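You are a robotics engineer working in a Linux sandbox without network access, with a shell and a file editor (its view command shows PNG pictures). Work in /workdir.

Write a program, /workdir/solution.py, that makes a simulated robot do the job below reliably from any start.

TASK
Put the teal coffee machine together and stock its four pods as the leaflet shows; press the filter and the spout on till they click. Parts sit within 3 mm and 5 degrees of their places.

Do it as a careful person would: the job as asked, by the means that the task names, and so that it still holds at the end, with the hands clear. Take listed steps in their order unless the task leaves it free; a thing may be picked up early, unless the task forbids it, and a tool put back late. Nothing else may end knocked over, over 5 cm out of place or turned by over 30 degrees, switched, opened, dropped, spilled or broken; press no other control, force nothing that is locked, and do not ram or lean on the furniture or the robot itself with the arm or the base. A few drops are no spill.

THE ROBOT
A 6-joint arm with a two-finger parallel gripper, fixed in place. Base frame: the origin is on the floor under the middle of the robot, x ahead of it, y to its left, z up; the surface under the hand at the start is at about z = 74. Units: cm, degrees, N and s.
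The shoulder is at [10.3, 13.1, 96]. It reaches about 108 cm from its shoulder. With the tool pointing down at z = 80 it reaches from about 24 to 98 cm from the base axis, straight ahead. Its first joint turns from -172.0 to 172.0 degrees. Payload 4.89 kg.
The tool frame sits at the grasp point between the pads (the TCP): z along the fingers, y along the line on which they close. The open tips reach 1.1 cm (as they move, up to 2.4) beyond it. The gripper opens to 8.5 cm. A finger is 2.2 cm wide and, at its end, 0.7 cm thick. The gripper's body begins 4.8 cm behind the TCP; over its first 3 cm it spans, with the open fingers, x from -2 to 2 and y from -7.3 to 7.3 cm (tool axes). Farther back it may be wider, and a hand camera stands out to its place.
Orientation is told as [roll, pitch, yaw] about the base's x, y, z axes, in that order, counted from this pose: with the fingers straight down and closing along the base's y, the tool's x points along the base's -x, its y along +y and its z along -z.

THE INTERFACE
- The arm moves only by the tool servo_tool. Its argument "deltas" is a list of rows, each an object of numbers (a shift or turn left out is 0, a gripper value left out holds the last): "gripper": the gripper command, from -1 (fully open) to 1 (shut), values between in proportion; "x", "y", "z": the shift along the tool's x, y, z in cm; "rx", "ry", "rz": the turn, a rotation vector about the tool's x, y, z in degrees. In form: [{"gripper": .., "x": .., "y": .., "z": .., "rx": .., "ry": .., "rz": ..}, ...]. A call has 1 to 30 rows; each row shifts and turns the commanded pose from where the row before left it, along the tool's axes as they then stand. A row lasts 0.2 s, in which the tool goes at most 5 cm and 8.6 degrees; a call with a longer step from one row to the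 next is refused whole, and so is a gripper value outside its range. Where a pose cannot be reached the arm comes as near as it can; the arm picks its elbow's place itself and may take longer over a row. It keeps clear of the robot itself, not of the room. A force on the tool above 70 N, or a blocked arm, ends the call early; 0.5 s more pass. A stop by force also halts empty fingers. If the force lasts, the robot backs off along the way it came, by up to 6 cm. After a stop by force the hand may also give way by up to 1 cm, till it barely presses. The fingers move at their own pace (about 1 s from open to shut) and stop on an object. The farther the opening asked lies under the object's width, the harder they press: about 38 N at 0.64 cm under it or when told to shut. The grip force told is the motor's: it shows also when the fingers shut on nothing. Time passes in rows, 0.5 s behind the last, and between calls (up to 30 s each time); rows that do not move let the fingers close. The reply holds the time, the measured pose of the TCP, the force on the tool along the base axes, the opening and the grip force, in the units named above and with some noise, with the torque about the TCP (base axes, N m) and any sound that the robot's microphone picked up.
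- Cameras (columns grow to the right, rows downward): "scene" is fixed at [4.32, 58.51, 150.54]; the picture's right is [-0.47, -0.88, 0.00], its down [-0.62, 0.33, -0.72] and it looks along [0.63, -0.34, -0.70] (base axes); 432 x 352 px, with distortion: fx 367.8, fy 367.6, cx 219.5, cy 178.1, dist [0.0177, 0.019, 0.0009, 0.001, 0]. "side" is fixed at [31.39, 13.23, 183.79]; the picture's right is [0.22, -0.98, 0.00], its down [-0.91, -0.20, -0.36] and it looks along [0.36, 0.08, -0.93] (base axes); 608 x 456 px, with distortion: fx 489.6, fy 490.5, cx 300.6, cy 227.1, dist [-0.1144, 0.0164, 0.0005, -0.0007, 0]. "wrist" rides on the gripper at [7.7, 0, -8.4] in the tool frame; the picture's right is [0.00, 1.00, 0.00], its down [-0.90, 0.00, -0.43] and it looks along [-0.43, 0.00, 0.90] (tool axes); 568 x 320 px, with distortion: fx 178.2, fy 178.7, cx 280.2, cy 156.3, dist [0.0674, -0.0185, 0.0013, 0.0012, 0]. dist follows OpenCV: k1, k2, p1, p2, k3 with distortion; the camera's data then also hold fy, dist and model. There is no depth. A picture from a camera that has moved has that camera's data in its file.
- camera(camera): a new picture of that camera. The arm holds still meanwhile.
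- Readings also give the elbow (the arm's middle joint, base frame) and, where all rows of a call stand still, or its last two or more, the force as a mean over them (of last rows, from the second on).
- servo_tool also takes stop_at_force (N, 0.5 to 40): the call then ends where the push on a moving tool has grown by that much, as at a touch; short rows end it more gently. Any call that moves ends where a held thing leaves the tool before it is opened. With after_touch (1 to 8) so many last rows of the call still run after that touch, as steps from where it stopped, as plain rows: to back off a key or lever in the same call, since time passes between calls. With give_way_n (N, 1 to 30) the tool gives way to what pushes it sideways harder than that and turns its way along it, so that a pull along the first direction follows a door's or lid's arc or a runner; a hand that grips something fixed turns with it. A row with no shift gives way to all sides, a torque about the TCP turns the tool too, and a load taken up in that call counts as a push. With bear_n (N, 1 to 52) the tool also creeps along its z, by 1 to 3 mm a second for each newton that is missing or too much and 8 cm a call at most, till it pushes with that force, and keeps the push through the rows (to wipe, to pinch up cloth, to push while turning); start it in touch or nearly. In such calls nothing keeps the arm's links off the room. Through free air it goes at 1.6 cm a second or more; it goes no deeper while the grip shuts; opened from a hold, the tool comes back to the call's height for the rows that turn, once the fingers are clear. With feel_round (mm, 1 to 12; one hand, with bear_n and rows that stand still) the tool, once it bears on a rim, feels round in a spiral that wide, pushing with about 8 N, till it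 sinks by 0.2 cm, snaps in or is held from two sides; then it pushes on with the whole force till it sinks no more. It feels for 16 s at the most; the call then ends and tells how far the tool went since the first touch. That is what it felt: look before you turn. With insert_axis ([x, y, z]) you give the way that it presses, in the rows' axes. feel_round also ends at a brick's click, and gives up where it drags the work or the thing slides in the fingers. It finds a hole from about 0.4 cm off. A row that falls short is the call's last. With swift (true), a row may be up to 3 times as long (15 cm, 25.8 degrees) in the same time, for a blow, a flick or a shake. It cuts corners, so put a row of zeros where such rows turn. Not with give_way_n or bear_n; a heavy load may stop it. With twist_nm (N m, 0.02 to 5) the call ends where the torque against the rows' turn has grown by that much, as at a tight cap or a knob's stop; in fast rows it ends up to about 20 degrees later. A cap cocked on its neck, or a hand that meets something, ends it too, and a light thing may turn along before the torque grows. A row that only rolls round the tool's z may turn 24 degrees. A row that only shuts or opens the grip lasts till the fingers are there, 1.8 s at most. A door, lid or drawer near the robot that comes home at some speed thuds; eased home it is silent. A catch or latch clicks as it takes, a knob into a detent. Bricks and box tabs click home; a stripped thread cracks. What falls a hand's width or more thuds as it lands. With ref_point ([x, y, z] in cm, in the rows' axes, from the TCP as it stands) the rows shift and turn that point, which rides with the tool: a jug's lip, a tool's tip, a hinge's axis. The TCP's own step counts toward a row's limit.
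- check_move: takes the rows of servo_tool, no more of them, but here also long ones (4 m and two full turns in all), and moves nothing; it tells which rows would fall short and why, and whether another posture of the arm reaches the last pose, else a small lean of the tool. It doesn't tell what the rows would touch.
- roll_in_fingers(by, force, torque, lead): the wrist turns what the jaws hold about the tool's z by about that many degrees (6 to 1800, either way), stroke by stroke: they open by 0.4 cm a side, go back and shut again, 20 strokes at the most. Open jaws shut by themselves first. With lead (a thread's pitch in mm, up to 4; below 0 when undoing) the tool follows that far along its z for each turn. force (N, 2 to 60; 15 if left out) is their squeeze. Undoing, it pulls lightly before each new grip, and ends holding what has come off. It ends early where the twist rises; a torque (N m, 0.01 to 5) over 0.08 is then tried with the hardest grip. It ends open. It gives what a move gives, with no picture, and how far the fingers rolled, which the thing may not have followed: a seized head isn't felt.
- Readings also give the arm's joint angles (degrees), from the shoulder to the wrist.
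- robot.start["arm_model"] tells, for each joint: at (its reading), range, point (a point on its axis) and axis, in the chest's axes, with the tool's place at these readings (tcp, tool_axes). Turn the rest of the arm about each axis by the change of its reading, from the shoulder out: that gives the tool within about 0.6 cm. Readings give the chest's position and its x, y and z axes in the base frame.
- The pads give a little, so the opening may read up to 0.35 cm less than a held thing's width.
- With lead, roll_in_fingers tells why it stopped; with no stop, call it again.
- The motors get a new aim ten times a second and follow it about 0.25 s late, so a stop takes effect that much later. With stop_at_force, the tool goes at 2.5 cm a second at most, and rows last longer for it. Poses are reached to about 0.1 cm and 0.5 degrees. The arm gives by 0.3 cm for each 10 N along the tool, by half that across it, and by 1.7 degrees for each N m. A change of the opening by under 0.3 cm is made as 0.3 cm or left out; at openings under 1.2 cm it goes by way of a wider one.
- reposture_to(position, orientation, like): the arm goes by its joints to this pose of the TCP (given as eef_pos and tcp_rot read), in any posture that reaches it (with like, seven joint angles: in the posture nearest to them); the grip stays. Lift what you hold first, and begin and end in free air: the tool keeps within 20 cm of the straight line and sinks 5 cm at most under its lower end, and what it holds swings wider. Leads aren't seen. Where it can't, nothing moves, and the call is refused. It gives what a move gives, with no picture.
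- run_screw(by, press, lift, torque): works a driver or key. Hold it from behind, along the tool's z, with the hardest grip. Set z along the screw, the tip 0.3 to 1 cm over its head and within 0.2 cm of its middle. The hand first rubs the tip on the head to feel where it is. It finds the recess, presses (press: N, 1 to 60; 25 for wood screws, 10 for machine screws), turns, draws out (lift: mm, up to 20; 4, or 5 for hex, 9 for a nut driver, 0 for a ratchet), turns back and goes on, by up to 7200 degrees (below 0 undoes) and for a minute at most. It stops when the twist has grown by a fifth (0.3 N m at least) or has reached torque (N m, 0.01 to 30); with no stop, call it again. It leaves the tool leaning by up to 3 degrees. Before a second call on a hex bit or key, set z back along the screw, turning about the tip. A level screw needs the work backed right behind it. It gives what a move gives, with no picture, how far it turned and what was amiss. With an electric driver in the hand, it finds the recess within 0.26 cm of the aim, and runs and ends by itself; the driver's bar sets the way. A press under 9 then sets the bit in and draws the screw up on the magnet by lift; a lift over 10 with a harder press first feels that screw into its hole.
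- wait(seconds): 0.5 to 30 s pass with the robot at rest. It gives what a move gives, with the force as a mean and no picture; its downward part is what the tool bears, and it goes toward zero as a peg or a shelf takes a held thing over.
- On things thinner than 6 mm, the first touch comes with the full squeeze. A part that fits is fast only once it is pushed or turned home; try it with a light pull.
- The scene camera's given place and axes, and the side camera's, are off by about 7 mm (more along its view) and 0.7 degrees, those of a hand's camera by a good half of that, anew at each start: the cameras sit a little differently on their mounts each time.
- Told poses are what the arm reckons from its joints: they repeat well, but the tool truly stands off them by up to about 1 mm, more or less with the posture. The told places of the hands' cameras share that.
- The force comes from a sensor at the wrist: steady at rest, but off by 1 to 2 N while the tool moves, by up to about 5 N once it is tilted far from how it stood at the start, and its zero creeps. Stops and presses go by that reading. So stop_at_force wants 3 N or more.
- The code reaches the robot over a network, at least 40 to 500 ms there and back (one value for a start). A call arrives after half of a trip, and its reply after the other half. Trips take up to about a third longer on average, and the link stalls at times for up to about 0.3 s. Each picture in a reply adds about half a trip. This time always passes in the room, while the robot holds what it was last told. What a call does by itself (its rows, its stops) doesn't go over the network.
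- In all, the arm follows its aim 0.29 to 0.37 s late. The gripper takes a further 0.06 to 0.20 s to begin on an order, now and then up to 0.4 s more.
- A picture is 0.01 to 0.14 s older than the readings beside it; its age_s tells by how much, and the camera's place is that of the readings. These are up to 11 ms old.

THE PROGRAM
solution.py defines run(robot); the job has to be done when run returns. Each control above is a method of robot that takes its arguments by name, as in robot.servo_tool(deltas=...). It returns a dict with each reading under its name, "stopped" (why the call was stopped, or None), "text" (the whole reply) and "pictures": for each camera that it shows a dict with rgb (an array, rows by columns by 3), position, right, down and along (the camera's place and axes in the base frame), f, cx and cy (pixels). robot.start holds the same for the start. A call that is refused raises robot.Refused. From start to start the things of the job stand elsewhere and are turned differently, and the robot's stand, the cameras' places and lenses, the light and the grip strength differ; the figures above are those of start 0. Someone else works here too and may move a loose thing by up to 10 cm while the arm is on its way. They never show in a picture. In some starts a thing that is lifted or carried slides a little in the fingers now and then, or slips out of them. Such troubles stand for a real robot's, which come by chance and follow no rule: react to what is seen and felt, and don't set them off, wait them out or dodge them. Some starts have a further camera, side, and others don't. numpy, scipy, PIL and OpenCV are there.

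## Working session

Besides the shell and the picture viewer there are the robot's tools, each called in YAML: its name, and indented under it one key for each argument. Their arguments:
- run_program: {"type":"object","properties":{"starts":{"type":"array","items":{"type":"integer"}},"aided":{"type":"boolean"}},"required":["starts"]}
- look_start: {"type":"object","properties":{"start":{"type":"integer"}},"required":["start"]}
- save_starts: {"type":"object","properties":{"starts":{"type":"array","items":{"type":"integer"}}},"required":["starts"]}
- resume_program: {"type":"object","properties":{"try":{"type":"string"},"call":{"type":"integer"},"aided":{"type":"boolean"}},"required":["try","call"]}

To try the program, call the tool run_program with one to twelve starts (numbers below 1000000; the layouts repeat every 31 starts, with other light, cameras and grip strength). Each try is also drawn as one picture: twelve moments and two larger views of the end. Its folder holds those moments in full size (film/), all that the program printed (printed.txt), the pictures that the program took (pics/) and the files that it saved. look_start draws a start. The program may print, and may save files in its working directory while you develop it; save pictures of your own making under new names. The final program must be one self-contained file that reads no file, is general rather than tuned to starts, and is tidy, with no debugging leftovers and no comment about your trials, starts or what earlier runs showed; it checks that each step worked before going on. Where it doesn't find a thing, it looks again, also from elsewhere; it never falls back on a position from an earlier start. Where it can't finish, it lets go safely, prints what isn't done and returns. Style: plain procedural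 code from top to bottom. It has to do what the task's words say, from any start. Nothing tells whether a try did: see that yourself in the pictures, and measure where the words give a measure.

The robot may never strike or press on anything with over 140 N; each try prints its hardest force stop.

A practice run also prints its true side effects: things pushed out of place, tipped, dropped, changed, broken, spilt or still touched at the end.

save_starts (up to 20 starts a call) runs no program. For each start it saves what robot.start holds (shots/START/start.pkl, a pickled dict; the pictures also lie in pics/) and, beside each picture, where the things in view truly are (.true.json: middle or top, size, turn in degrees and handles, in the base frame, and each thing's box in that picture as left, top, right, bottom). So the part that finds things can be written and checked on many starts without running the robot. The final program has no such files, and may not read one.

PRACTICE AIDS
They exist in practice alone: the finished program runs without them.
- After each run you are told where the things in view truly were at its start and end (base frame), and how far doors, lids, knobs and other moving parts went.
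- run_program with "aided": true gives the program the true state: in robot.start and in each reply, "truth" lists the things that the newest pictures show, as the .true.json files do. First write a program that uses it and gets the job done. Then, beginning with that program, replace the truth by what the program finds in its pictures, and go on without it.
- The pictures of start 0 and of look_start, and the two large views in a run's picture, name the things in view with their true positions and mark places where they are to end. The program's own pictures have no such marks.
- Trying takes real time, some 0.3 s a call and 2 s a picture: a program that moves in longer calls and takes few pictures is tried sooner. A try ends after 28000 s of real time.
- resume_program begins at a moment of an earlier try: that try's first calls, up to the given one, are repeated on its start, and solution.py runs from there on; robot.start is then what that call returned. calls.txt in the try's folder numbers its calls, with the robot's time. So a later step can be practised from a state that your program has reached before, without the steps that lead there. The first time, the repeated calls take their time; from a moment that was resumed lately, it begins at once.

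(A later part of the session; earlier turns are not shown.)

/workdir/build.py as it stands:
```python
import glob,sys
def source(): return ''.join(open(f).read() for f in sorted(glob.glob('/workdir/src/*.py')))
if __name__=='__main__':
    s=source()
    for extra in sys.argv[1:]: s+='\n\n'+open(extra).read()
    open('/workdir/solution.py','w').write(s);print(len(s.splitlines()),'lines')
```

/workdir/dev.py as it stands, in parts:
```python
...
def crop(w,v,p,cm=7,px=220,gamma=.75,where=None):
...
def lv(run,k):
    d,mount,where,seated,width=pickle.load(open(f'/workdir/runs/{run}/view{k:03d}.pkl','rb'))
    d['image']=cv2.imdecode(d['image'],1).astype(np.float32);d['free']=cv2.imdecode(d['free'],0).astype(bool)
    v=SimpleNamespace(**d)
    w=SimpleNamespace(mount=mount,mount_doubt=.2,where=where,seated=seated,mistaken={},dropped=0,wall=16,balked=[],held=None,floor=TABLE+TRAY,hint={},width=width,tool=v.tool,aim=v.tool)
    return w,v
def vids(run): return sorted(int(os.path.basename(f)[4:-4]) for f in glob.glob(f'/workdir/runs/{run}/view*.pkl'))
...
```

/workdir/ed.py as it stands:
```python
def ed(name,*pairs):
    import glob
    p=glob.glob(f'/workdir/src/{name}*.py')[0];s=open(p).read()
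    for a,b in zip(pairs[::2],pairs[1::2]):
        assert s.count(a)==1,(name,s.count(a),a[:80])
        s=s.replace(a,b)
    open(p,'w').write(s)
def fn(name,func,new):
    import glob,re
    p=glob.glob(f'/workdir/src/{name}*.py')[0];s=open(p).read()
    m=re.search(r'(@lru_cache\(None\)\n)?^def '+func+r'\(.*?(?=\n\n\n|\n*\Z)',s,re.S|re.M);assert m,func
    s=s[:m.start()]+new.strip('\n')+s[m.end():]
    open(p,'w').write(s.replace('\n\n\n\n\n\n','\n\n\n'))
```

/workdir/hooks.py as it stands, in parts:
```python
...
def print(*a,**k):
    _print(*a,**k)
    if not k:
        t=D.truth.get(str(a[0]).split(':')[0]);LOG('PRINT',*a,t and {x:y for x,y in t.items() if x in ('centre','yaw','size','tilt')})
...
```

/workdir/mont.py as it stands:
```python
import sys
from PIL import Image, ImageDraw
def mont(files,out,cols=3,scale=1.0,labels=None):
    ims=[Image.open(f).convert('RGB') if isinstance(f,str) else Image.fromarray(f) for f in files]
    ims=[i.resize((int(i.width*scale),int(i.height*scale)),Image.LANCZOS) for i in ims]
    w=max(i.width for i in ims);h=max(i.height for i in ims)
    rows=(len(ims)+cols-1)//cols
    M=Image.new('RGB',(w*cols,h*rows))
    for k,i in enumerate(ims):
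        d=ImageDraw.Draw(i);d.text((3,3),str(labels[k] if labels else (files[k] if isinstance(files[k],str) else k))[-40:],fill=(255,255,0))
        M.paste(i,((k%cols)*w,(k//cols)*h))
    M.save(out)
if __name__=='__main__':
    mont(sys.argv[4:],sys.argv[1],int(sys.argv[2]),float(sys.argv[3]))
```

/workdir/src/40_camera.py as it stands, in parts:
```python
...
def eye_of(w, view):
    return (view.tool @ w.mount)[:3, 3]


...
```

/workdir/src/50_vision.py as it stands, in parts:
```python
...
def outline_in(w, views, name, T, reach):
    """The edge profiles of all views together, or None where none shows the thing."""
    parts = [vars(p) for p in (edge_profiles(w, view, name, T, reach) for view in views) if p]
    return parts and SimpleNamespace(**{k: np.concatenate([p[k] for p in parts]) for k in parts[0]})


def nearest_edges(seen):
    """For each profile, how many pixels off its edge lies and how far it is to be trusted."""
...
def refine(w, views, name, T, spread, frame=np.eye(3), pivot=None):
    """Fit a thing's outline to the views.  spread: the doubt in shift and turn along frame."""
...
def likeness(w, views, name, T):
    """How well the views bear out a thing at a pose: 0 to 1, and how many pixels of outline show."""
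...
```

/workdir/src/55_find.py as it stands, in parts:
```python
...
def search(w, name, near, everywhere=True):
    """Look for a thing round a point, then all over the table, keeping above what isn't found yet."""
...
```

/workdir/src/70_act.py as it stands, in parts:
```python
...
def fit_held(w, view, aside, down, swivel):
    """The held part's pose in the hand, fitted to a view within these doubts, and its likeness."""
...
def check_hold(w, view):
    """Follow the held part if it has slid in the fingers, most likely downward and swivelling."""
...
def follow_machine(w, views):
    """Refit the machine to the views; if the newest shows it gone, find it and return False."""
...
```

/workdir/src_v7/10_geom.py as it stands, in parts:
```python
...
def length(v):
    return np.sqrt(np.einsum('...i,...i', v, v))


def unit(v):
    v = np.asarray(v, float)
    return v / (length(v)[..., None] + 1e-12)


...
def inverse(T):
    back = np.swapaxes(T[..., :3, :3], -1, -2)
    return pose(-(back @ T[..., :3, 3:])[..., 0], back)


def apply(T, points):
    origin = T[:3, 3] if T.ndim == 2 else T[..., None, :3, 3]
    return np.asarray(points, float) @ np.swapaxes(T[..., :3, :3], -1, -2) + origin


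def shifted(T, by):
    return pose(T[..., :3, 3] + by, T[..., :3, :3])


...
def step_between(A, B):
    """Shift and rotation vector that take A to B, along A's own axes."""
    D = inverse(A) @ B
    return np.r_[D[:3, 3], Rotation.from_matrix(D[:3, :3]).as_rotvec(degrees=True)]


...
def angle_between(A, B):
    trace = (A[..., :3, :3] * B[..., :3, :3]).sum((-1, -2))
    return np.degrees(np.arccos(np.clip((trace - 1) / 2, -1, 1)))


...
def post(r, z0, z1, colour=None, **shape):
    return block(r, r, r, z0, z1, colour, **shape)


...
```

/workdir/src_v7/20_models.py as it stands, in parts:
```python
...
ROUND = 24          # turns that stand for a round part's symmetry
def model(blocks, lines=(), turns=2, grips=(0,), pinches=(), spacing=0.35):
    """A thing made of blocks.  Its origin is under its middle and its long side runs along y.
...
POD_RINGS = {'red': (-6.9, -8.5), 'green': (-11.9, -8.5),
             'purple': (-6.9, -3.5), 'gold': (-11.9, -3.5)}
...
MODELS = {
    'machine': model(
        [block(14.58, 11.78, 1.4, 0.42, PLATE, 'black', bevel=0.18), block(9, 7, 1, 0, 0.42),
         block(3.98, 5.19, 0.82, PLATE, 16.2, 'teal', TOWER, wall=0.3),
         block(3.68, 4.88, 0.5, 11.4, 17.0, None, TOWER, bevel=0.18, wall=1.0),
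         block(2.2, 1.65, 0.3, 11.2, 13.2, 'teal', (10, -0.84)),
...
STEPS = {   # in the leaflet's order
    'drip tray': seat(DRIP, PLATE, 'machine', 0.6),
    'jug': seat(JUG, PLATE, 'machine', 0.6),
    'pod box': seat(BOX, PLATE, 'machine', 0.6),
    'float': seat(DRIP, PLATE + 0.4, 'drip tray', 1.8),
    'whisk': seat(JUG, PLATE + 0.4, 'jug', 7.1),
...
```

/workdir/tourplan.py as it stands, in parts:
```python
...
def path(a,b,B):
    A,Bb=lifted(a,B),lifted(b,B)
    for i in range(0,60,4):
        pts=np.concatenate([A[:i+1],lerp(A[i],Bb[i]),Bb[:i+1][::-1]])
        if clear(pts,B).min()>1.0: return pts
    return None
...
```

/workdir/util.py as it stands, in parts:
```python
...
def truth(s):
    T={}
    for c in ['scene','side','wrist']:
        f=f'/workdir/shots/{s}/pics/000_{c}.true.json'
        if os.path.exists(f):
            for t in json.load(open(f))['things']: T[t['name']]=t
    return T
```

```bash
cd /workdir && export OMP_NUM_THREADS=1 && cat > e83.py <<'EOF'
exec(open('/workdir/dev.py').read())
cases=pickle.load(open('podcases.pkl','rb'))
sel=[c for c in cases if (c[3]=='False' and c[0]!='024_start420') or (c[0],c[1]) in (('015_start319','green pod'),('016_start337','red pod'),('017_start330','purple pod'))]
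rows=[]
for r,name,two,res,t in sel:
    W=[lv(r,i) for i in two];w=W[-1][0];views=[v for _,v in W]
    follow_machine(w,views);thing=MODELS[name]
    seat=w.where['machine']@STEPS[name].place
    T=w.where[name]=refine(w,views,name,seat,[.25,.25,.25,6,6,3])
    rows.append(np.hstack([crop(w,v,apply(seat,thing.centre),2.8,200,.6,wh) for v in views for wh in (None,{name:seat},{name:T})]));print(r,name)
cv2.imwrite('v/a.png',np.vstack(rows)[...,::-1])
EOF
python3 e83.py
```

```text
015_start319 green pod
016_start331 red pod
016_start337 red pod
017_start330 purple pod
021_start384 red pod
023_start408 red pod
```

View /workdir/v/a.png

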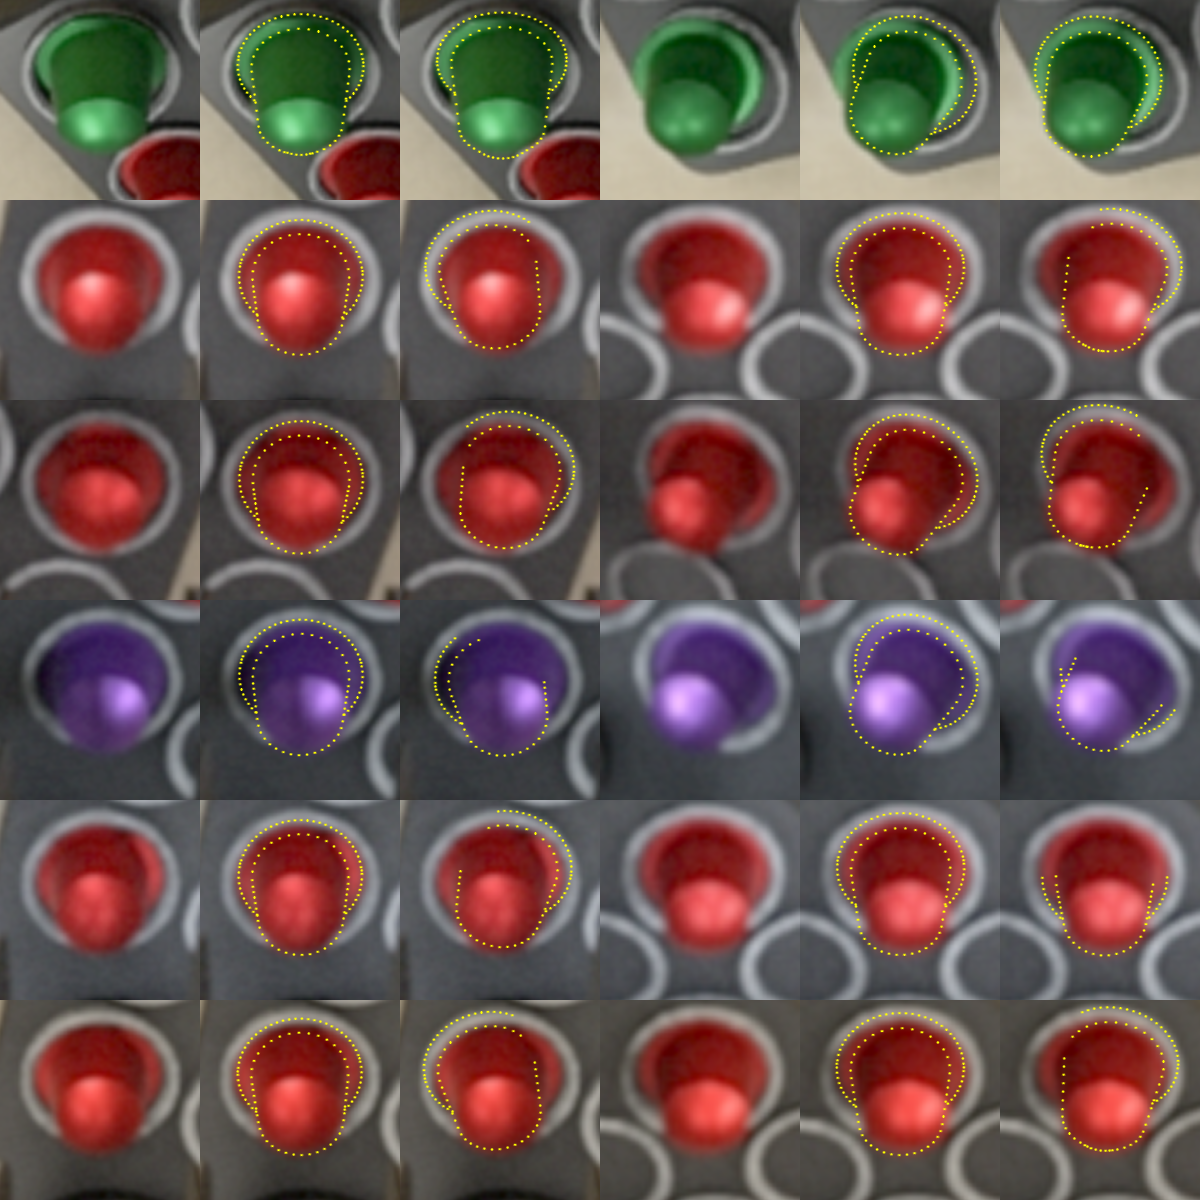

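```bash
cd /workdir && export OMP_NUM_THREADS=1 && cat > e82.py <<'EOF'
exec(open('/workdir/dev.py').read())
cases=pickle.load(open('podcases.pkl','rb'))
k=int(sys.argv[1]);out=[]
for r,name,two,res,t in cases[k::2]:
    W=[lv(r,i) for i in two];w=W[-1][0];views=[v for _,v in W]
    follow_machine(w,views);thing=MODELS[name]
    seat=w.where['machine']@STEPS[name].place
    T0=refine(w,views,name,seat,[.25,.25,.25,6,6,3])
    sunk=apply(seat,thing.corners)[:,2].min()-apply(T0,thing.corners)[:,2].min()
    T=w.where[name]=shifted(T0,max(sunk-.05,0)*Z)
    score,pixels=likeness(w,views,name,refine(w,views,name,seat,[0.04,0.04,0.06,0.3,0.3,0.5]))
    points=outline_in(w,views,name,seat,1).points
    off=np.percentile(length(points-apply(T@inverse(seat),points)),75);l=likeness(w,views,name,T)[0]
    if res=='False' or off>.27 or len(t) and t[2]>.15: print(r,name,res,t,np.round([off,score,l-score,sunk],2),'ALARM'*int(off>.3 and l>score+.04))
EOF
(python3 e82.py 0 > a0.txt & python3 e82.py 1 > a1.txt; wait; cat a0.txt a1.txt)
```

```text
015_start319 purple pod True [ 0.03 -0.06 -0.03] [0.29 0.51 0.02 0.16] 
016_start331 red pod False [] [0.73 0.41 0.   0.39] 
021_start383 green pod True [ 0.1  -0.06  0.  ] [0.3  0.47 0.03 0.11] 
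021_start384 red pod True [] [ 0.31  0.48  0.05 -0.03] ALARM
021_start390 green pod True [ 0.07 -0.11  0.03] [0.33 0.56 0.03 0.13] 
024_start420 red pod False [] [ 0.26  0.43  0.04 -0.05] 
024_start423 purple pod True [-0.01  0.08 -0.05] [ 0.34  0.43 -0.04  0.3 ] 
015_start319 green pod True [-0.21  0.1   0.3 ] [ 0.57  0.37  0.17 -0.03] ALARM
016_start337 red pod True [] [ 0.68  0.41 -0.03  0.39] 
017_start330 purple pod True [ 0.02 -0.01 -0.06] [ 0.35  0.35 -0.11  0.4 ] 
017_start341 purple pod True [-0.11  0.05 -0.17] [ 0.41  0.44  0.04 -0.13] ALARM
020_start372 purple pod True [-0.06 -0.06 -0.08] [0.3  0.47 0.03 0.15] 
021_start384 red pod False [] [ 0.52  0.46 -0.15  0.41] 
022_start403 purple pod True [-0.   -0.02 -0.01] [0.29 0.4  0.02 0.06] 
023_start408 red pod False [] [ 0.64  0.43 -0.05  0.36] 
024_start420 red pod False [] [ 0.34  0.43 -0.09  0.29] 
024_start421 green pod True [-0.11 -0.1   0.01] [0.29 0.54 0.05 0.1 ] 
```

```bash
cd /workdir && export OMP_NUM_THREADS=1 && cat > e84.py <<'EOF'
exec(open('/workdir/dev.py').read())
import re
n=0
for d in sorted(glob.glob('runs/01[0-9]_start*')+glob.glob('runs/02*_start*')):
    r=os.path.basename(d);name=None
    if not os.path.exists(d+'/log.txt'): continue
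    ids=vids(r)
    for l in open(d+'/log.txt'):
        m=re.match(r'\[(\d+)\] ===== (.*) clock',l)
        if m: name=m[2]
        m=re.match(r'\[(\d+)\]   sits (\w+) seen.*TRUE off seat ?(.*)',l)
        if m and not name.endswith('pod'):
            n+=1
            k=int(m[1]);t=np.array(m[3].strip('[] ').split(),float)
            if m[2]=='False' or len(t) and (abs(t[2])>0.25 or length(t[:2])>0.3):
                two=[i for i in ids if i<=k][-2:]
                try: W=[lv(r,i) for i in two]
                except Exception as e: print(r,name,'skip');continue
                w=W[-1][0];views=[v for _,v in W];follow_machine(w,views);thing=MODELS[name]
                seat=w.where['machine']@STEPS[name].place;lean=np.clip(14/thing.radius,2,6)
                T=refine(w,views,name,seat,[.25,.25,.25,lean,lean,3])
                sunk=apply(seat,thing.corners)[:,2].min()-apply(T,thing.corners)[:,2].min()
                score,pixels=likeness(w,views,name,refine(w,views,name,seat,[0.04,0.04,0.06,0.3,0.3,0.5]))
                points=outline_in(w,views,name,seat,1).points
                off=np.percentile(length(points-apply(T@inverse(seat),points)),75);l=likeness(w,views,name,T)[0]
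                print(r,name,m[2],t,np.round([off,score,l-score,sunk],2))
print(n)
EOF
python3 e84.py
```

```text
015_start327 brew unit False [ 0.04  0.04 -0.06] [0.22 0.64 0.07 0.11]
021_start386 drip tray False [-40.97  -7.13  -1.8 ] [0.76 0.4  0.07 0.89]
021_start386 drip tray False [-40.97  -7.13  -1.87] [0.74 0.4  0.15 0.79]
021_start388 pod box False [ 0.01 -2.77  0.61] [ 0.66  0.28  0.05 -0.04]
1387
```

```bash
cd /workdir && export OMP_NUM_THREADS=1 && python3 - <<'EOF'
from ed import ed
ed('70', '''    T = w.where[name] = refine(w, views, name, seat, [0.25, 0.25, 0.25, lean, lean, 3])
''', '''    T = refine(w, views, name, seat, [0.25, 0.25, 0.25, lean, lean, 3])
    if name.endswith('pod'):    # its ring can pass for its flange, were it sunk in the plate
        T = shifted(T, max(seat[2, 3] - 0.05 - apply(T, thing.corners)[:, 2].min(), 0) * Z)
    w.where[name] = T
''')
EOF
python3 summ.py 024 | grep -v "stop_at=12\|bear_n" | cut -c1-200; awk '/===== whisk/{p=1} /===== cup grid/{p=0} p' runs/024_start417/log.txt | grep -v "machine True\|confirm True" | cut -c1-190 | head -50
```

```text
## 024_start414  real 1580 cpu 116
[43]search -> float True [72.93 16.24 74.02] tilt 1.0 [  0.63 197.25]
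## 024_start415  real 1505 cpu 99
[395]green pod: slid [ 0.1  0.1 -3. ]   0.53 153.05] w 2.7 err [ 0.09  0.13 -0.23]
## 024_start416  real 1509 cpu 105
[164]search -> cup grid True [48.31 -8.81 74.37] tilt 1.0 [   0.73 2769.67]
[456]gold pod: slid [  0.2   0.2 -12.8]   0.44 124.01] w 2.64 err [ 0.1   0.07 -0.13]
## 024_start417  real 2760 cpu 394
[124]search -> pod box True [49.98 63.35 77.03] tilt 81.0 [   0.64 1136.86]
[151]pod box: slid [-0.1  0.2  2.6]   0.74 359.03] w 0.28 err [ 0.03 -0.04 -0.3 ] yaw 0.0
[225]search -> whisk True [65.93 35.13 76.72] tilt 0.0 [  0.62 530.06]
[466]search -> spout True [41.38 52.52 75.7 ] tilt 77.0 [  0.55 797.91]
[512]search -> spout True [23.32 43.33 76.67] tilt 180.0 [  0.59 828.9 ]
[555]search -> spout True [39.66 46.39 77.14] tilt 180.0 [  0.64 961.05]
[597]search -> spout True [42.83 53.64 75.67] tilt 77.0 [  0.53 794.23]
## 024_start418  real 1532 cpu 106
[301]search -> tank lid True [101.43  -2.83  74.37] tilt 1.0 [  0.8  937.53]
## 024_start419  real 1517 cpu 102
[390]green pod: slid [ 0.1  0.1 -3.7]   0.52 175.94] w 2.65 err [ 0.13  0.13 -0.09]
## 024_start420  real 1709 cpu 125
[76]search -> jug True [35.19 48.11 74.42] tilt 1.0 [   0.59 1057.68]
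[401]red pod: sits False seen [ 0.43  0.29 -0.09  5.11 -9.56  0.06] TRUE off seat
[426]red pod: slid [ 0.1  0.3 -6.2]   0.6 102.3] w 2.68 
[436]red pod: sits False seen [-0.08  0.27 -0.08  6.69 -0.   -0.07] TRUE off seat
## 024_start421  real 1533 cpu 105
[110]float: hold err  0.78 35.56] w 1.61 err [-0.14  0.23 -0.22]
[114]float: hold err  0.4  33.92] w 1.61 err [-0.09  0.25 -0.19]
[120]float: sits True seen [ 0.03 -0.12 -0.02  0.94 -0.58  0.15] TRUE off seat [ 0.04 -0.27 -0.01]
[169]search -> cup grid True [47.85 47.9  74.37] tilt 0.0 [   0.7  2753.08]
## 024_start422  real 1537 cpu 97
[394]green pod: slid [ 0.1 -0.  -6.8]   0.5  159.56] w 2.65 err [ 0.07  0.04 -0.06]
## 024_start423  real 1567 cpu 109
[89]pod box: slid [-0.   0.6 -0.3]   0.72 496.68] w 5.6 err [-0.    0.06  0.08] yaw -0.0
[348]spout: slid [-0.3 -0.1  8. ]   0.71 192.38] w 7.6 
## 024_start424  real 1537 cpu 102

## 024_start425  real 1708 cpu 112
[118]float: sits True seen [ 0.08 -0.1  -0.01  0.95 -0.61  0.05] TRUE off seat [ 0.15 -0.19 -0.08]
[165]search -> cup grid True [45.37 51.67 74.43] tilt 1.0 [   0.73 2770.02]
[440]green pod: slid [-0.1 -0.3  7.4]   0.37 111.03] w 2.72 err [0.03 0.13 0.3 ]
[446]green pod: slid [ 0.1  0.2 -8. ]   0.46 113.23] w 2.72 err [-0.02  0.09  0.07]
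[197] ===== whisk clock 575.1 real 815
[199]   plan {'direct': True} cost 3.7 width 1.3 skew 0 tcp [0.   0.   7.57] pick tilt 0 put tilt 0 cpu 1.3
[207]   picked w 1.27 held-plan [ 0.02  0.02 -0.08 -0.07  0.29  0.25] err [-0.02  0.02 -0.04]
[209]     13 stop_at=9 F [-0.1, -1.5, 1.6] M [0.19, -0.01, -0.01] w 0.0 at [-7.85  3.4   6.28] | stopped in row 3: the held thing left the tool
[210] PRINT whisk: the whisk slipped out of the fingers; trying again {'centre': [65.9, 35.1, 79.8], 'size': [3.8, 3.8, 6.2], 'yaw': 26.0, 'tilt': 0}
[213] ===== whisk clock 614.6 real 854
[213]   search whisk [66.24 34.43 90.33] {}
[225]   search -> whisk True [65.93 35.13 76.72] tilt 0.0 [  0.62 530.06]
[225]   plan {'direct': True} cost 3.8 width 1.3 skew 0 tcp [0.   0.   7.57] pick tilt 0 put tilt 0 cpu 1.3
[233]   picked w 1.27 held-plan [ 0.08 -0.01 -0.    0.3  -0.03 -0.11] err [-0.07  0.02 -0.04]
[236]   hold [ 0.01  0.01  0.   -0.03  0.01  0.  ] [  0.61 184.63] w 1.27 err [-0.05  0.02  0.05]
[240]     21 stop_at=5 F [0.9, -1.5, 1.7] M [0.23, 0.1, 0.0] w 1.27 at [0.06 0.03 0.03] | stopped in row 20: FORCE
[240]   let go at [0.06 0.03 0.03] tilt 0.2 F [0.9, -1.5, 1.7]
[245]   sits True seen [-0.08  0.14 -0.08  0.21  0.13 -0.05] TRUE off seat [ 0.13 -0.06 -0.  ]
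```

```bash
cd /workdir && export OMP_NUM_THREADS=1 && cat > e85.py <<'EOF'
exec(open('/workdir/dev.py').read())
rows=[]
for r,k in (('024_start416',456),('024_start422',394),('024_start425',440),('023_start412',391),('024_start419',390),('024_start415',395)):
    ids=[i for i in vids(r) if i<=k][-2:]
    w0,v0=lv(r,ids[0]);w,v=lv(r,ids[1]);name=list(v.load)[0]
    w.held=SimpleNamespace(name=name,pose=inverse(v.tool)@v.load[name],slid=False);T0=v.load[name]
    res=[fit_held(w,v,*a) for a in ((0.03,0.03,0.2),(0.04,0.4,4),(0.08,1.0,12),(0.6,0.6,8))]
    print(r,name,[(round(float(s),2),int(p),step_between(np.eye(4),T@inverse(w.held.pose))[[0,2,4]].round(1).tolist()) for T,s,p in res])
    check_hold(w,v);T1=v.load[name];c=apply(T0,MODELS[name].centre)
    Tp=v0.tool@inverse(v.tool)@T0;v0.load={}
    rows.append(np.vstack([crop(w0,v0,apply(Tp,MODELS[name].centre),3,200,.6),crop(w,v,c,3,200,.6),crop(w,v,c,3,200,.6,{name:T0}),crop(w,v,c,3,200,.6,{name:T1})]))
cv2.imwrite('v/a.png',np.hstack(rows)[...,::-1])
EOF
python3 e85.py
```

```text
024_start416 gold pod [(0.2, 137, [-0.0, -0.0, 0.0]), (0.33, 128, [-0.0, -0.2, -2.7]), (0.44, 124, [0.2, 0.2, -12.9]), (0.44, 126, [-0.3, 0.4, -3.4])]
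024_start422 green pod [(0.24, 172, [-0.0, 0.0, -0.0]), (0.5, 159, [0.1, -0.0, -7.1]), (0.52, 159, [0.2, 0.1, -9.9]), (0.55, 163, [-0.2, 0.3, -2.9])]
024_start425 green pod [(0.24, 112, [0.0, 0.0, 0.0]), (0.35, 109, [-0.1, -0.2, 5.3]), (0.21, 126, [-0.2, 0.3, 11.6]), (0.37, 111, [0.2, -0.3, 2.8])]
023_start412 green pod [(0.29, 182, [-0.0, -0.0, -0.0]), (0.42, 178, [-0.0, -0.2, -1.8]), (0.5, 172, [0.2, 0.1, -10.7]), (0.51, 176, [-0.2, 0.3, -2.7])]
024_start419 green pod [(0.46, 183, [-0.0, 0.0, -0.0]), (0.51, 175, [0.1, 0.1, -3.6]), (0.55, 174, [0.2, 0.2, -6.8]), (0.55, 178, [-0.1, 0.3, -0.8])]
024_start415 green pod [(0.46, 154, [0.0, 0.0, -0.0]), (0.53, 153, [0.1, 0.1, -2.9]), (0.54, 153, [0.1, 0.2, -4.9]), (0.53, 156, [-0.1, 0.3, -0.8])]
```

View /workdir/v/a.png

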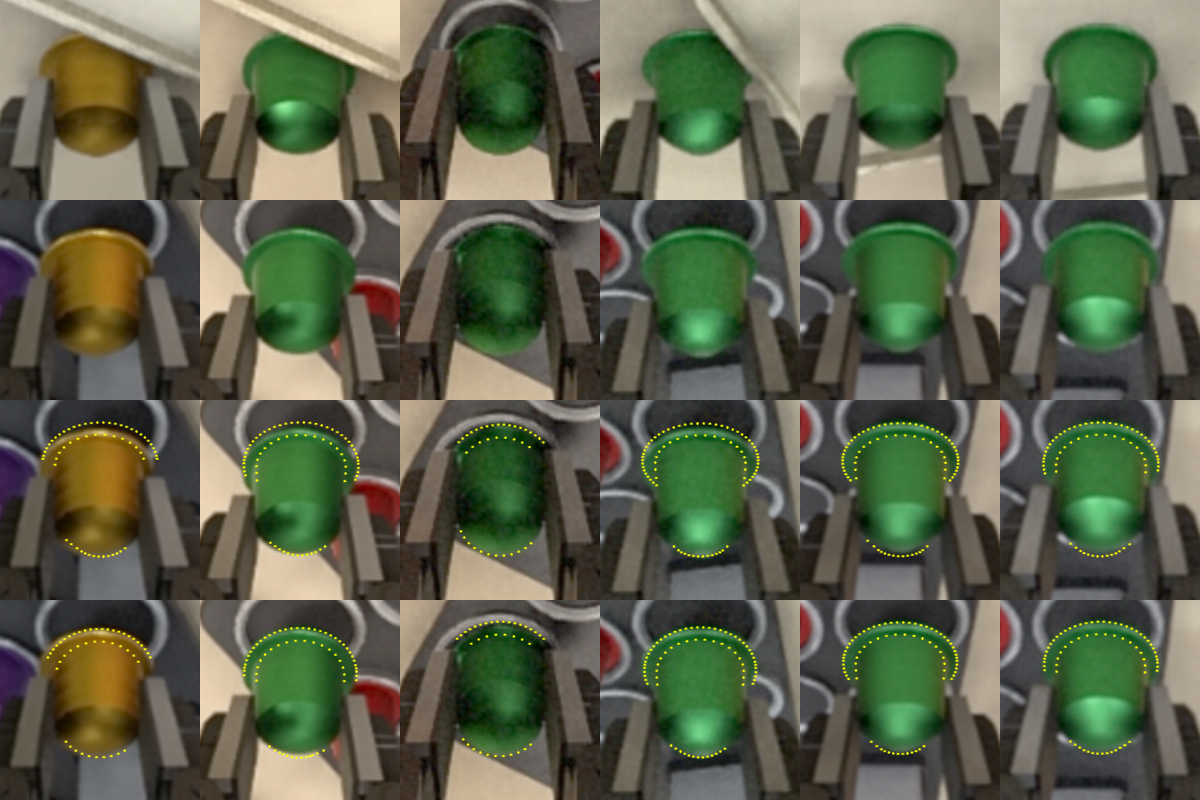

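```bash
cd /workdir && for p in "024_start416 gold" "024_start422 green" "023_start412 green" "024_start419 green" "024_start425 green"; do set -- $p; echo $1; awk -v c="$2" '$0~"===== "c" pod"{p=1;next} /=====/{p=0} p' runs/$1/log.txt | grep "confirm\|picked\|hold\|let go" | cut -c1-150; done; python3 - <<'EOF'
import glob,re,numpy as np
E=[]
for f in glob.glob('/workdir/runs/02[234]*/log.txt'):
    name=None;z=None
    for l in open(f):
        m=re.match(r'\[(\d+)\] ===== (.*) clock',l)
        if m: name=m[2]
        m=re.search(r'confirm True.* z ([\d.]+) err \[(.*?)\]',l)
        if m: z=float(m[1])-float(m[2].split()[2])
        m=re.search(r'picked.*err \[(.*?)\]',l)
        if m and z: E.append((name,z,*map(float,m[1].split())))
for n in sorted({e[0] for e in E}):
    for lo,hi in ((73,74.2),(74.2,74.7)):
        a=np.array([e[2:] for e in E if e[0]==n and lo<e[1]<hi])
        if len(a): print(n,lo,len(a),'z mean/sd',a[:,2].mean().round(2),a[:,2].std().round(2),'xy max',np.hypot(a[:,0],a[:,1]).max().round(2))
EOF
```

```text
024_start416
[444]   confirm True [  0.74 171.91] moved [-0.02 -0.01  0.03] z 73.96 err [-0.09 -0.09 -0.02]
[447]   confirm True [  0.58 179.35] moved [0.03 0.05 0.04] z 74.0 err [-0.06 -0.05  0.02]
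[452]   picked w 2.64 held-plan [ 0.16  0.16 -0.03 -0.25 -0.07 -0.32] err [-0.04  0.15 -0.02]
[456]   hold [  0.24  -0.02   0.17   0.02 -12.81   0.  ] [  0.44 124.01] w 2.64 err [ 0.1   0.07 -0.13]
[459]   hold [-0.   -0.01 -0.    0.01 -0.    0.  ] [  0.34 124.01] w 2.64 err [ 0.07  0.06 -0.2 ]
[461]   let go at [-0.15 -0.04 -0.04] tilt 1.8 F [0.0, -1.2, 0.3]
024_start422
[383]   confirm True [  0.76 169.62] moved [-0.01 -0.03  0.08] z 74.06 err [-0.01  0.02  0.09]
[386]   confirm True [  0.68 186.4 ] moved [-0.   -0.02 -0.03] z 74.03 err [-0.01  0.    0.05]
[391]   picked w 2.65 held-plan [ 0.16  0.09 -0.04  0.03  0.15 -0.17] err [-0.12  0.13  0.01]
[394]   hold [ 0.09 -0.02 -0.03  0.04 -6.85 -0.01] [  0.5  159.56] w 2.65 err [ 0.07  0.04 -0.06]
[397]   hold [ 0.04  0.    0.02 -0.    0.05 -0.  ] [  0.46 161.51] w 2.65 err [-0.02  0.06 -0.07]
[399]   let go at [-0.13  0.08  0.02] tilt 1.3 F [0.7, 1.8, -0.9]
023_start412
[379]   confirm True [  0.72 170.59] moved [-0.03 -0.02  0.05] z 73.98 err [-0.    0.04  0.01]
[382]   confirm True [  0.59 185.75] moved [ 0.    0.01 -0.04] z 73.94 err [-0.    0.06 -0.03]
[387]   picked w 2.64 held-plan [ 0.21  0.04  0.14 -0.   -0.01  0.15] err [-0.06  0.02 -0.1 ]
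[391]   hold [  0.2   -0.     0.1    0.01 -10.67  -0.  ] [  0.5  172.63] w 2.64 err [ 0.16  0.17 -0.23]
[394]   let go at [0.12 0.42 0.04] tilt 0.7 F [-1.6, -1.1, -0.2]
024_start419
[378]   confirm True [  0.67 170.93] moved [0.01 0.02 0.  ] z 74.31 err [-0.01  0.08 -0.06]
[381]   confirm True [  0.62 188.53] moved [0.   0.01 0.08] z 74.39 err [-0.01  0.09  0.02]
[386]   picked w 2.65 held-plan [ 0.11  0.05  0.04  0.05  0.07 -0.09] err [0.07 0.05 0.04]
[390]   hold [ 0.09 -0.01  0.11  0.02 -3.74 -0.01] [  0.52 175.94] w 2.65 err [ 0.13  0.13 -0.09]
[394]   let go at [-0.1   0.19 -0.1 ] tilt 1.3 F [1.2, -1.1, 1.6]
024_start425
[424]   confirm True [  0.76 168.62] moved [ 0.03 -0.03  0.02] z 74.46 err [-0.01  0.12  0.09]
[428]   confirm True [  0.81 190.88] moved [-0.   -0.    0.04] z 74.5 err [-0.01  0.12  0.13]
[433]   picked w 2.72 held-plan [-0.    0.    0.13 -0.01 -0.05 -0.11] err [-0.01  0.07  0.08]
[437]   hold [ 0.01  0.    0.01 -0.    0.01 -0.  ] [  0.47 115.59] w 2.72 err [-0.04 -0.02  0.06]
[440]   hold [-0.09 -0.02 -0.28  0.02  7.45  0.01] [  0.37 111.03] w 2.72 err [0.03 0.13 0.3 ]
[446]   hold [ 0.12  0.01  0.24 -0.   -8.01 -0.  ] [  0.46 113.23] w 2.72 err [-0.02  0.09  0.07]
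[449]   hold [-0.01  0.   -0.    0.   -0.01  0.  ] [  0.39 113.21] w 2.72 err [0.02 0.06 0.16]
[451]   let go at [-0.06 -0.02  0.14] tilt 1.1 F [0.4, 2.3, 0.7]
box lid 73 1 z mean/sd 0.04 0.0 xy max 0.18
box lid 74.2 34 z mean/sd -0.09 0.06 xy max 0.22
brew unit 74.2 35 z mean/sd -0.05 0.06 xy max 0.18
cup grid 74.2 36 z mean/sd 0.0 0.05 xy max 0.16
drip tray 73 1 z mean/sd -0.07 0.0 xy max 0.19
drip tray 74.2 34 z mean/sd -0.05 0.05 xy max 0.13
float 73 16 z mean/sd -0.01 0.07 xy max 0.13
float 74.2 19 z mean/sd -0.01 0.06 xy max 0.29
gold pod 73 4 z mean/sd -0.03 0.06 xy max 0.17
gold pod 74.2 31 z mean/sd 0.02 0.06 xy max 0.13
green pod 73 5 z mean/sd -0.05 0.04 xy max 0.18
green pod 74.2 30 z mean/sd -0.03 0.06 xy max 0.18
hood 74.2 34 z mean/sd -0.0 0.07 xy max 0.13
jug 74.2 35 z mean/sd -0.07 0.08 xy max 0.14
pod box 73 1 z mean/sd -0.14 0.0 xy max 0.16
pod box 74.2 34 z mean/sd -0.07 0.06 xy max 0.15
purple pod 73 1 z mean/sd -0.14 0.0 xy max 0.11
purple pod 74.2 33 z mean/sd -0.02 0.07 xy max 0.16
round lid 74.2 34 z mean/sd -0.04 0.07 xy max 0.12
tank 73 4 z mean/sd 0.03 0.07 xy max 0.09
tank 74.2 35 z mean/sd 0.06 0.38 xy max 1.33
tank lid 74.2 34 z mean/sd -0.08 0.07 xy max 0.34
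whisk 73 5 z mean/sd -0.03 0.04 xy max 0.15
whisk 74.2 29 z mean/sd -0.02 0.06 xy max 0.23
```

```bash
cd /workdir && export OMP_NUM_THREADS=1 && cat > e86.py <<'EOF'
exec(open('/workdir/dev.py').read())
import re
# views of pods from confirm / study / held, with low view angles favoured
data=[]
for d in sorted(glob.glob('runs/02[34]_start*')):
    r=os.path.basename(d);name=None;ids=vids(r);cur=[]
    for l in open(d+'/log.txt'):
        m=re.match(r'\[(\d+)\] ===== (.*) clock',l)
        if m: name=m[2];cur=[];first=int(m[1])
        m=re.match(r'\[(\d+)\]   picked',l)
        if m and name.endswith('pod'):
            sel=[i for i in ids if first<i<=int(m[1])][-3:]
            W=[lv(r,i) for i in sel];w=W[-1][0]
            if name in w.where and len(sel)==3:
                T=w.where[name];el=np.degrees(np.arcsin(unit(eye_of(w,W[-1][1])-T[:3,3])[2]))
                for _,v in W: v.image=v.image.astype(np.float32)
                data.append((el,r,name,sel))
data.sort();print(len(data),[round(d[0]) for d in data])
pickle.dump(data,open('podviews.pkl','wb'))
tiles=[]
for el,r,name,sel in data[:5]:
    w,v=lv(r,sel[1]);T=w.where[name]
    w2,v2=lv(r,sel[2]);T=w2.where[name]
    tiles.append(np.vstack([crop(w2,x,apply(T,MODELS[name].centre),2.4,260,.6,wh) for x in (v,) for wh in (None,{name:T})]))
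cv2.imwrite('v/a.png',np.hstack(tiles)[...,::-1])
print(v.truth.get('gold pod'))
EOF
python3 e86.py
```

```text
100 [38, 39, 43, 44, 44, 46, 48, 48, 49, 51, 52, 53, 53, 53, 53, 54, 54, 54, 54, 54, 54, 54, 54, 54, 55, 55, 55, 55, 55, 55, 55, 55, 55, 55, 55, 55, 55, 55, 55, 56, 56, 56, 56, 56, 56, 56, 56, 56, 56, 56, 57, 57, 57, 57, 57, 57, 57, 57, 57, 57, 58, 58, 58, 58, 58, 58, 58, 58, 58, 58, 58, 58, 58, 59, 59, 59, 59, 59, 59, 59, 59, 59, 59, 59, 59, 59, 59, 59, 60, 60, 60, 60, 60, 60, 61, 63, 63, 64, 66, 68]
{'name': 'gold coffee pod', 'centre': [96.5, -16.5, 75.4], 'size': [3.7, 3.7, 2.8], 'yaw': 89.0, 'tilt': 0, 'foot_top_z': [74.0, 76.8]}
```

View /workdir/v/a.png

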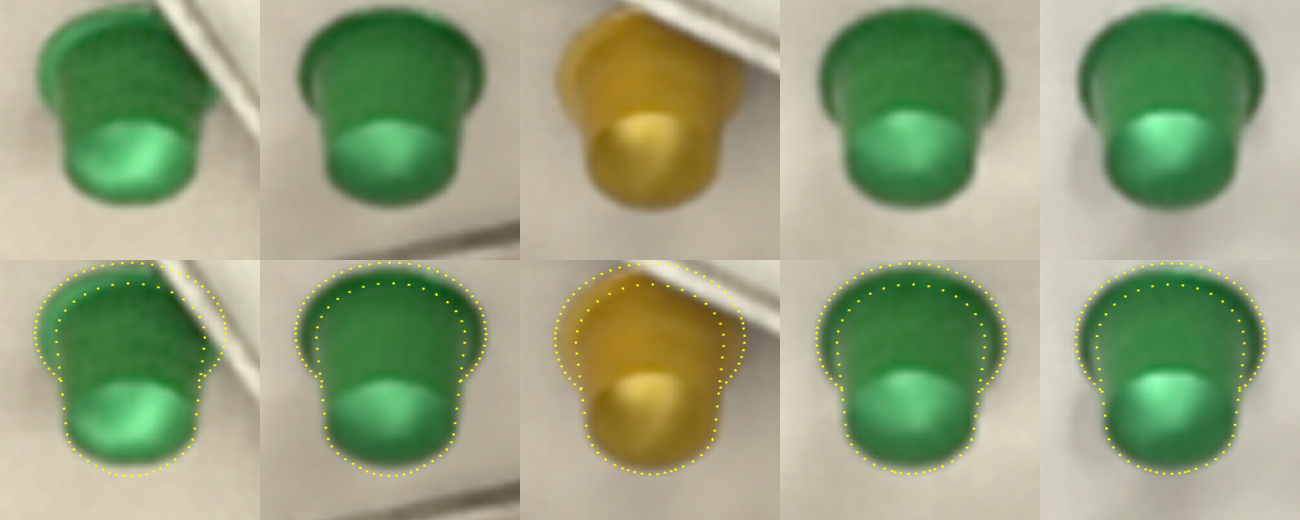

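```bash
cd /workdir && export OMP_NUM_THREADS=1 && cat > e87.py <<'EOF'
exec(open('/workdir/dev.py').read())
data=pickle.load(open('podviews.pkl','rb'));data=data[:12]+data[12::8]
S=[]
for el,r,name,sel in data:
    W=[lv(r,i) for i in sel];w=W[-1][0];S.append((w,[v for _,v in W[:2]],name,w.where[name]))
def test(r0,z1,r1,r2,h,rf,zf):
    out=[]
    for c in POD_RINGS:
        c_=c
        MODELS[c+' pod']=model([post(r0,zf,z1,c,taper=r0-r1),post(r1,z1,h,c,taper=r1-r2),post(rf,0,zf,c)] if r2>0 else [post(r0,zf,h,c,taper=r0-r1,bevel=h-z1),post(rf,0,zf,c)],turns=ROUND)
    for w,V,name,T in S:
        T=refine(w,V,name,T,[.1,.1,.1,.2,.2,.2]);seen=outline_in(w,V,name,T,3);o,t=nearest_edges(seen)
        out.append((np.average(np.abs(o).clip(0,1.5),weights=seen.weight),likeness(w,V,name,T)[0]))
    return np.array(out)
base=[1.45,2.43,1.13,0,2.85,1.85,.1]
def show(p): o=test(*p);print(p,o[:12].mean(0).round(3).tolist(),o[12:].mean(0).round(3).tolist(),flush=True)
L=[base,[1.45,2.25,1.15,0,2.7,1.85,.1],[1.45,2.3,1.15,0,2.6,1.85,.1],[1.45,2.3,1.15,.2,2.8,1.85,.1],[1.45,2.2,1.15,.2,2.8,1.85,.1],[1.45,2.4,1.15,.2,2.8,1.85,.1],[1.45,2.3,1.2,.2,2.8,1.85,.1],[1.45,2.3,1.15,.5,2.8,1.85,.1],[1.5,2.3,1.15,.2,2.8,1.85,.1],[1.45,2.3,1.15,.2,2.8,1.8,.1],[1.45,2.3,1.15,.2,2.8,1.85,.2],[1.5,2.3,1.2,.3,2.8,1.85,.15]]
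for p in L[int(sys.argv[1])::2]: show(p)
EOF
(python3 e87.py 0 > a0.txt & python3 e87.py 1 > a1.txt; wait; cat a0.txt a1.txt)
```

```text
[1.45, 2.43, 1.13, 0, 2.85, 1.85, 0.1] [0.401, 0.701] [0.323, 0.721]
[1.45, 2.3, 1.15, 0, 2.6, 1.85, 0.1] [0.374, 0.71] [0.332, 0.723]
[1.45, 2.2, 1.15, 0.2, 2.8, 1.85, 0.1] [0.437, 0.703] [0.435, 0.701]
[1.45, 2.3, 1.2, 0.2, 2.8, 1.85, 0.1] [0.345, 0.708] [0.327, 0.708]
[1.5, 2.3, 1.15, 0.2, 2.8, 1.85, 0.1] [0.39, 0.693] [0.365, 0.696]
[1.45, 2.3, 1.15, 0.2, 2.8, 1.85, 0.2] [0.439, 0.699] [0.414, 0.699]
[1.45, 2.25, 1.15, 0, 2.7, 1.85, 0.1] [0.394, 0.709] [0.36, 0.722]
[1.45, 2.3, 1.15, 0.2, 2.8, 1.85, 0.1] [0.398, 0.701] [0.374, 0.702]
[1.45, 2.4, 1.15, 0.2, 2.8, 1.85, 0.1] [0.418, 0.69] [0.363, 0.7]
[1.45, 2.3, 1.15, 0.5, 2.8, 1.85, 0.1] [0.398, 0.701] [0.374, 0.702]
[1.45, 2.3, 1.15, 0.2, 2.8, 1.8, 0.1] [0.443, 0.705] [0.433, 0.705]
[1.5, 2.3, 1.2, 0.3, 2.8, 1.85, 0.15] [0.343, 0.702] [0.332, 0.703]
```

```bash
cd /workdir && export OMP_NUM_THREADS=1 && python3 - <<'EOF'
s=open('e87.py').read()
i=s.index('L=[base')
s=s[:i]+'''L=[[1.45,2.3,1.2,0,2.6,1.85,.1],[1.45,2.3,1.2,0,2.6,1.88,.1],[1.5,2.3,1.2,0,2.6,1.88,.1],[1.5,2.3,1.2,0,2.65,1.9,.1],[1.5,2.35,1.18,0,2.65,1.88,.1],[1.48,2.25,1.2,0,2.65,1.88,.08],[1.5,2.3,1.23,0,2.6,1.88,.1],[1.48,2.3,1.2,0,2.7,1.88,.1],[1.52,2.3,1.18,0,2.7,1.88,.1],[1.48,2.35,1.2,0,2.7,1.9,.1]]
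for p in L[int(sys.argv[1])::2]: show(p)
'''
open('e87.py','w').write(s)
EOF
(python3 e87.py 0 > a0.txt & python3 e87.py 1 > a1.txt; wait; cat a0.txt a1.txt); grep -h "picked w" -B3 runs/024*/log.txt | grep -A3 "width 2.58" | grep -o "tcp.*pick tilt [0-9]*\|picked w [0-9.]*" | paste - - | awk '{print $4,$5,$NF}' | sort | uniq -c | sort -rn | head
```

```text
[1.45, 2.3, 1.2, 0, 2.6, 1.85, 0.1] [0.367, 0.712] [0.303, 0.729]
[1.5, 2.3, 1.2, 0, 2.6, 1.88, 0.1] [0.411, 0.697] [0.37, 0.719]
[1.5, 2.35, 1.18, 0, 2.65, 1.88, 0.1] [0.419, 0.695] [0.37, 0.718]
[1.5, 2.3, 1.23, 0, 2.6, 1.88, 0.1] [0.456, 0.692] [0.411, 0.72]
[1.52, 2.3, 1.18, 0, 2.7, 1.88, 0.1] [0.426, 0.695] [0.384, 0.714]
[1.45, 2.3, 1.2, 0, 2.6, 1.88, 0.1] [0.423, 0.706] [0.372, 0.724]
[1.5, 2.3, 1.2, 0, 2.65, 1.9, 0.1] [0.466, 0.689] [0.424, 0.712]
[1.48, 2.25, 1.2, 0, 2.65, 1.88, 0.08] [0.39, 0.704] [0.334, 0.724]
[1.48, 2.3, 1.2, 0, 2.7, 1.88, 0.1] [0.405, 0.7] [0.348, 0.724]
[1.48, 2.35, 1.2, 0, 2.7, 1.9, 0.1] [0.484, 0.68] [0.43, 0.713]
      5 3.27] pick 2.73
      4 3.27] pick 2.76
      4 -0.6 3.27] 2.76
      4 -0.6 3.27] 2.72
      2 3.77] pick 2.59
      2 3.27] pick 2.81
      2 3.27] pick 2.75
      2 -0.6 3.27] 2.73
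      2 -0.3 3.74] 2.65
      1 3.77] pick 2.67
```

```bash
cd /workdir && export OMP_NUM_THREADS=1 && cat > e88.py <<'EOF'
exec(open('/workdir/dev.py').read())
data=pickle.load(open('podviews.pkl','rb'));data=data[:14]+data[14::6]
S=[]
for el,r,name,sel in data:
    ids=vids(r);nx=ids[ids.index(sel[2])+1]
    W=[lv(r,i) for i in sel+[nx]]
    if name in W[3][1].load: S.append((W,name))
def test(r0,z1,r1,r2,h,rf,zf):
    out=[]
    for c in POD_RINGS:
        MODELS[c+' pod']=model([post(r0,zf,z1,c,taper=r0-r1),post(r1,z1,h,c,taper=r1-r2),post(rf,0,zf,c)] if r2>0 else [post(r0,zf,h,c,taper=r0-r1,bevel=h-z1),post(rf,0,zf,c)],turns=ROUND)
    for W,name in S:
        w=W[2][0];V=[v for _,v in W];T0=w.where[name]
        T0=refine(w,V[:2],name,T0,[.25,.25,.15,.3,.3,2.5])
        T=refine(w,V[2:3],name,T0,[.12,.12,.08,.4,.4,.7],pivot=np.array([0,0,2.5]))
        w=W[3][0];w.held=SimpleNamespace(name=name,pose=inverse(V[2].tool)@T,slid=False);V[3].load={name:V[3].tool@w.held.pose};p=w.held.pose
        check_hold(w,V[3]);out.append((length((T-T0)[:3,3]),angle_between(p,w.held.pose),likeness(w,V[3:],name,V[3].load[name])[0]))
    return np.array(out)
L=[[1.45,2.43,1.13,0,2.85,1.85,.1],[1.45,2.3,1.2,0,2.6,1.85,.1],[1.45,2.3,1.2,0,2.7,1.85,.1],[1.45,2.3,1.2,.2,2.8,1.85,.1],[1.45,2.3,1.2,0,2.65,1.82,.1],[1.45,2.3,1.2,.2,2.8,1.82,.1]]
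for p in L[int(sys.argv[1])::2]:
    o=test(*p);print(p,o[:14].mean(0).round(2),o[14:].mean(0).round(2),o[:,1].round().astype(int),flush=True)
EOF
(python3 e88.py 0 > a0.txt & python3 e88.py 1 > a1.txt; wait; cat a0.txt a1.txt)
```

```text
[1.45, 2.43, 1.13, 0, 2.85, 1.85, 0.1] [0.11 2.49 0.51] [0.07 0.05 0.53] [ 4  7 13  3  7  0  1  0  0  0  0  0  0  0  0  0  0  0  0  0  0  0  0  1  0  0  0  0]
[1.45, 2.3, 1.2, 0, 2.7, 1.85, 0.1] [0.1  0.97 0.51] [0.06 0.02 0.53] [ 0  0 11  0  2  0  0  0  0  0  0  0  0  0  0  0  0  0  0  0  0  0  0  0  0  0  0  0]
[1.45, 2.3, 1.2, 0, 2.65, 1.82, 0.1] [0.08 0.01 0.51] [0.05 0.02 0.54] [0 0 0 0 0 0 0 0 0 0 0 0 0 0 0 0 0 0 0 0 0 0 0 0 0 0 0 0]
[1.45, 2.3, 1.2, 0, 2.6, 1.85, 0.1] [0.09 0.01 0.51] [0.06 0.02 0.54] [0 0 0 0 0 0 0 0 0 0 0 0 0 0 0 0 0 0 0 0 0 0 0 0 0 0 0 0]
[1.45, 2.3, 1.2, 0.2, 2.8, 1.85, 0.1] [0.09 0.02 0.51] [0.06 0.02 0.55] [0 0 0 0 0 0 0 0 0 0 0 0 0 0 0 0 0 0 0 0 0 0 0 0 0 0 0 0]
[1.45, 2.3, 1.2, 0.2, 2.8, 1.82, 0.1] [0.07 0.02 0.53] [0.05 0.02 0.56] [0 0 0 0 0 0 0 0 0 0 0 0 0 0 0 0 0 0 0 0 0 0 0 0 0 0 0 0]
```

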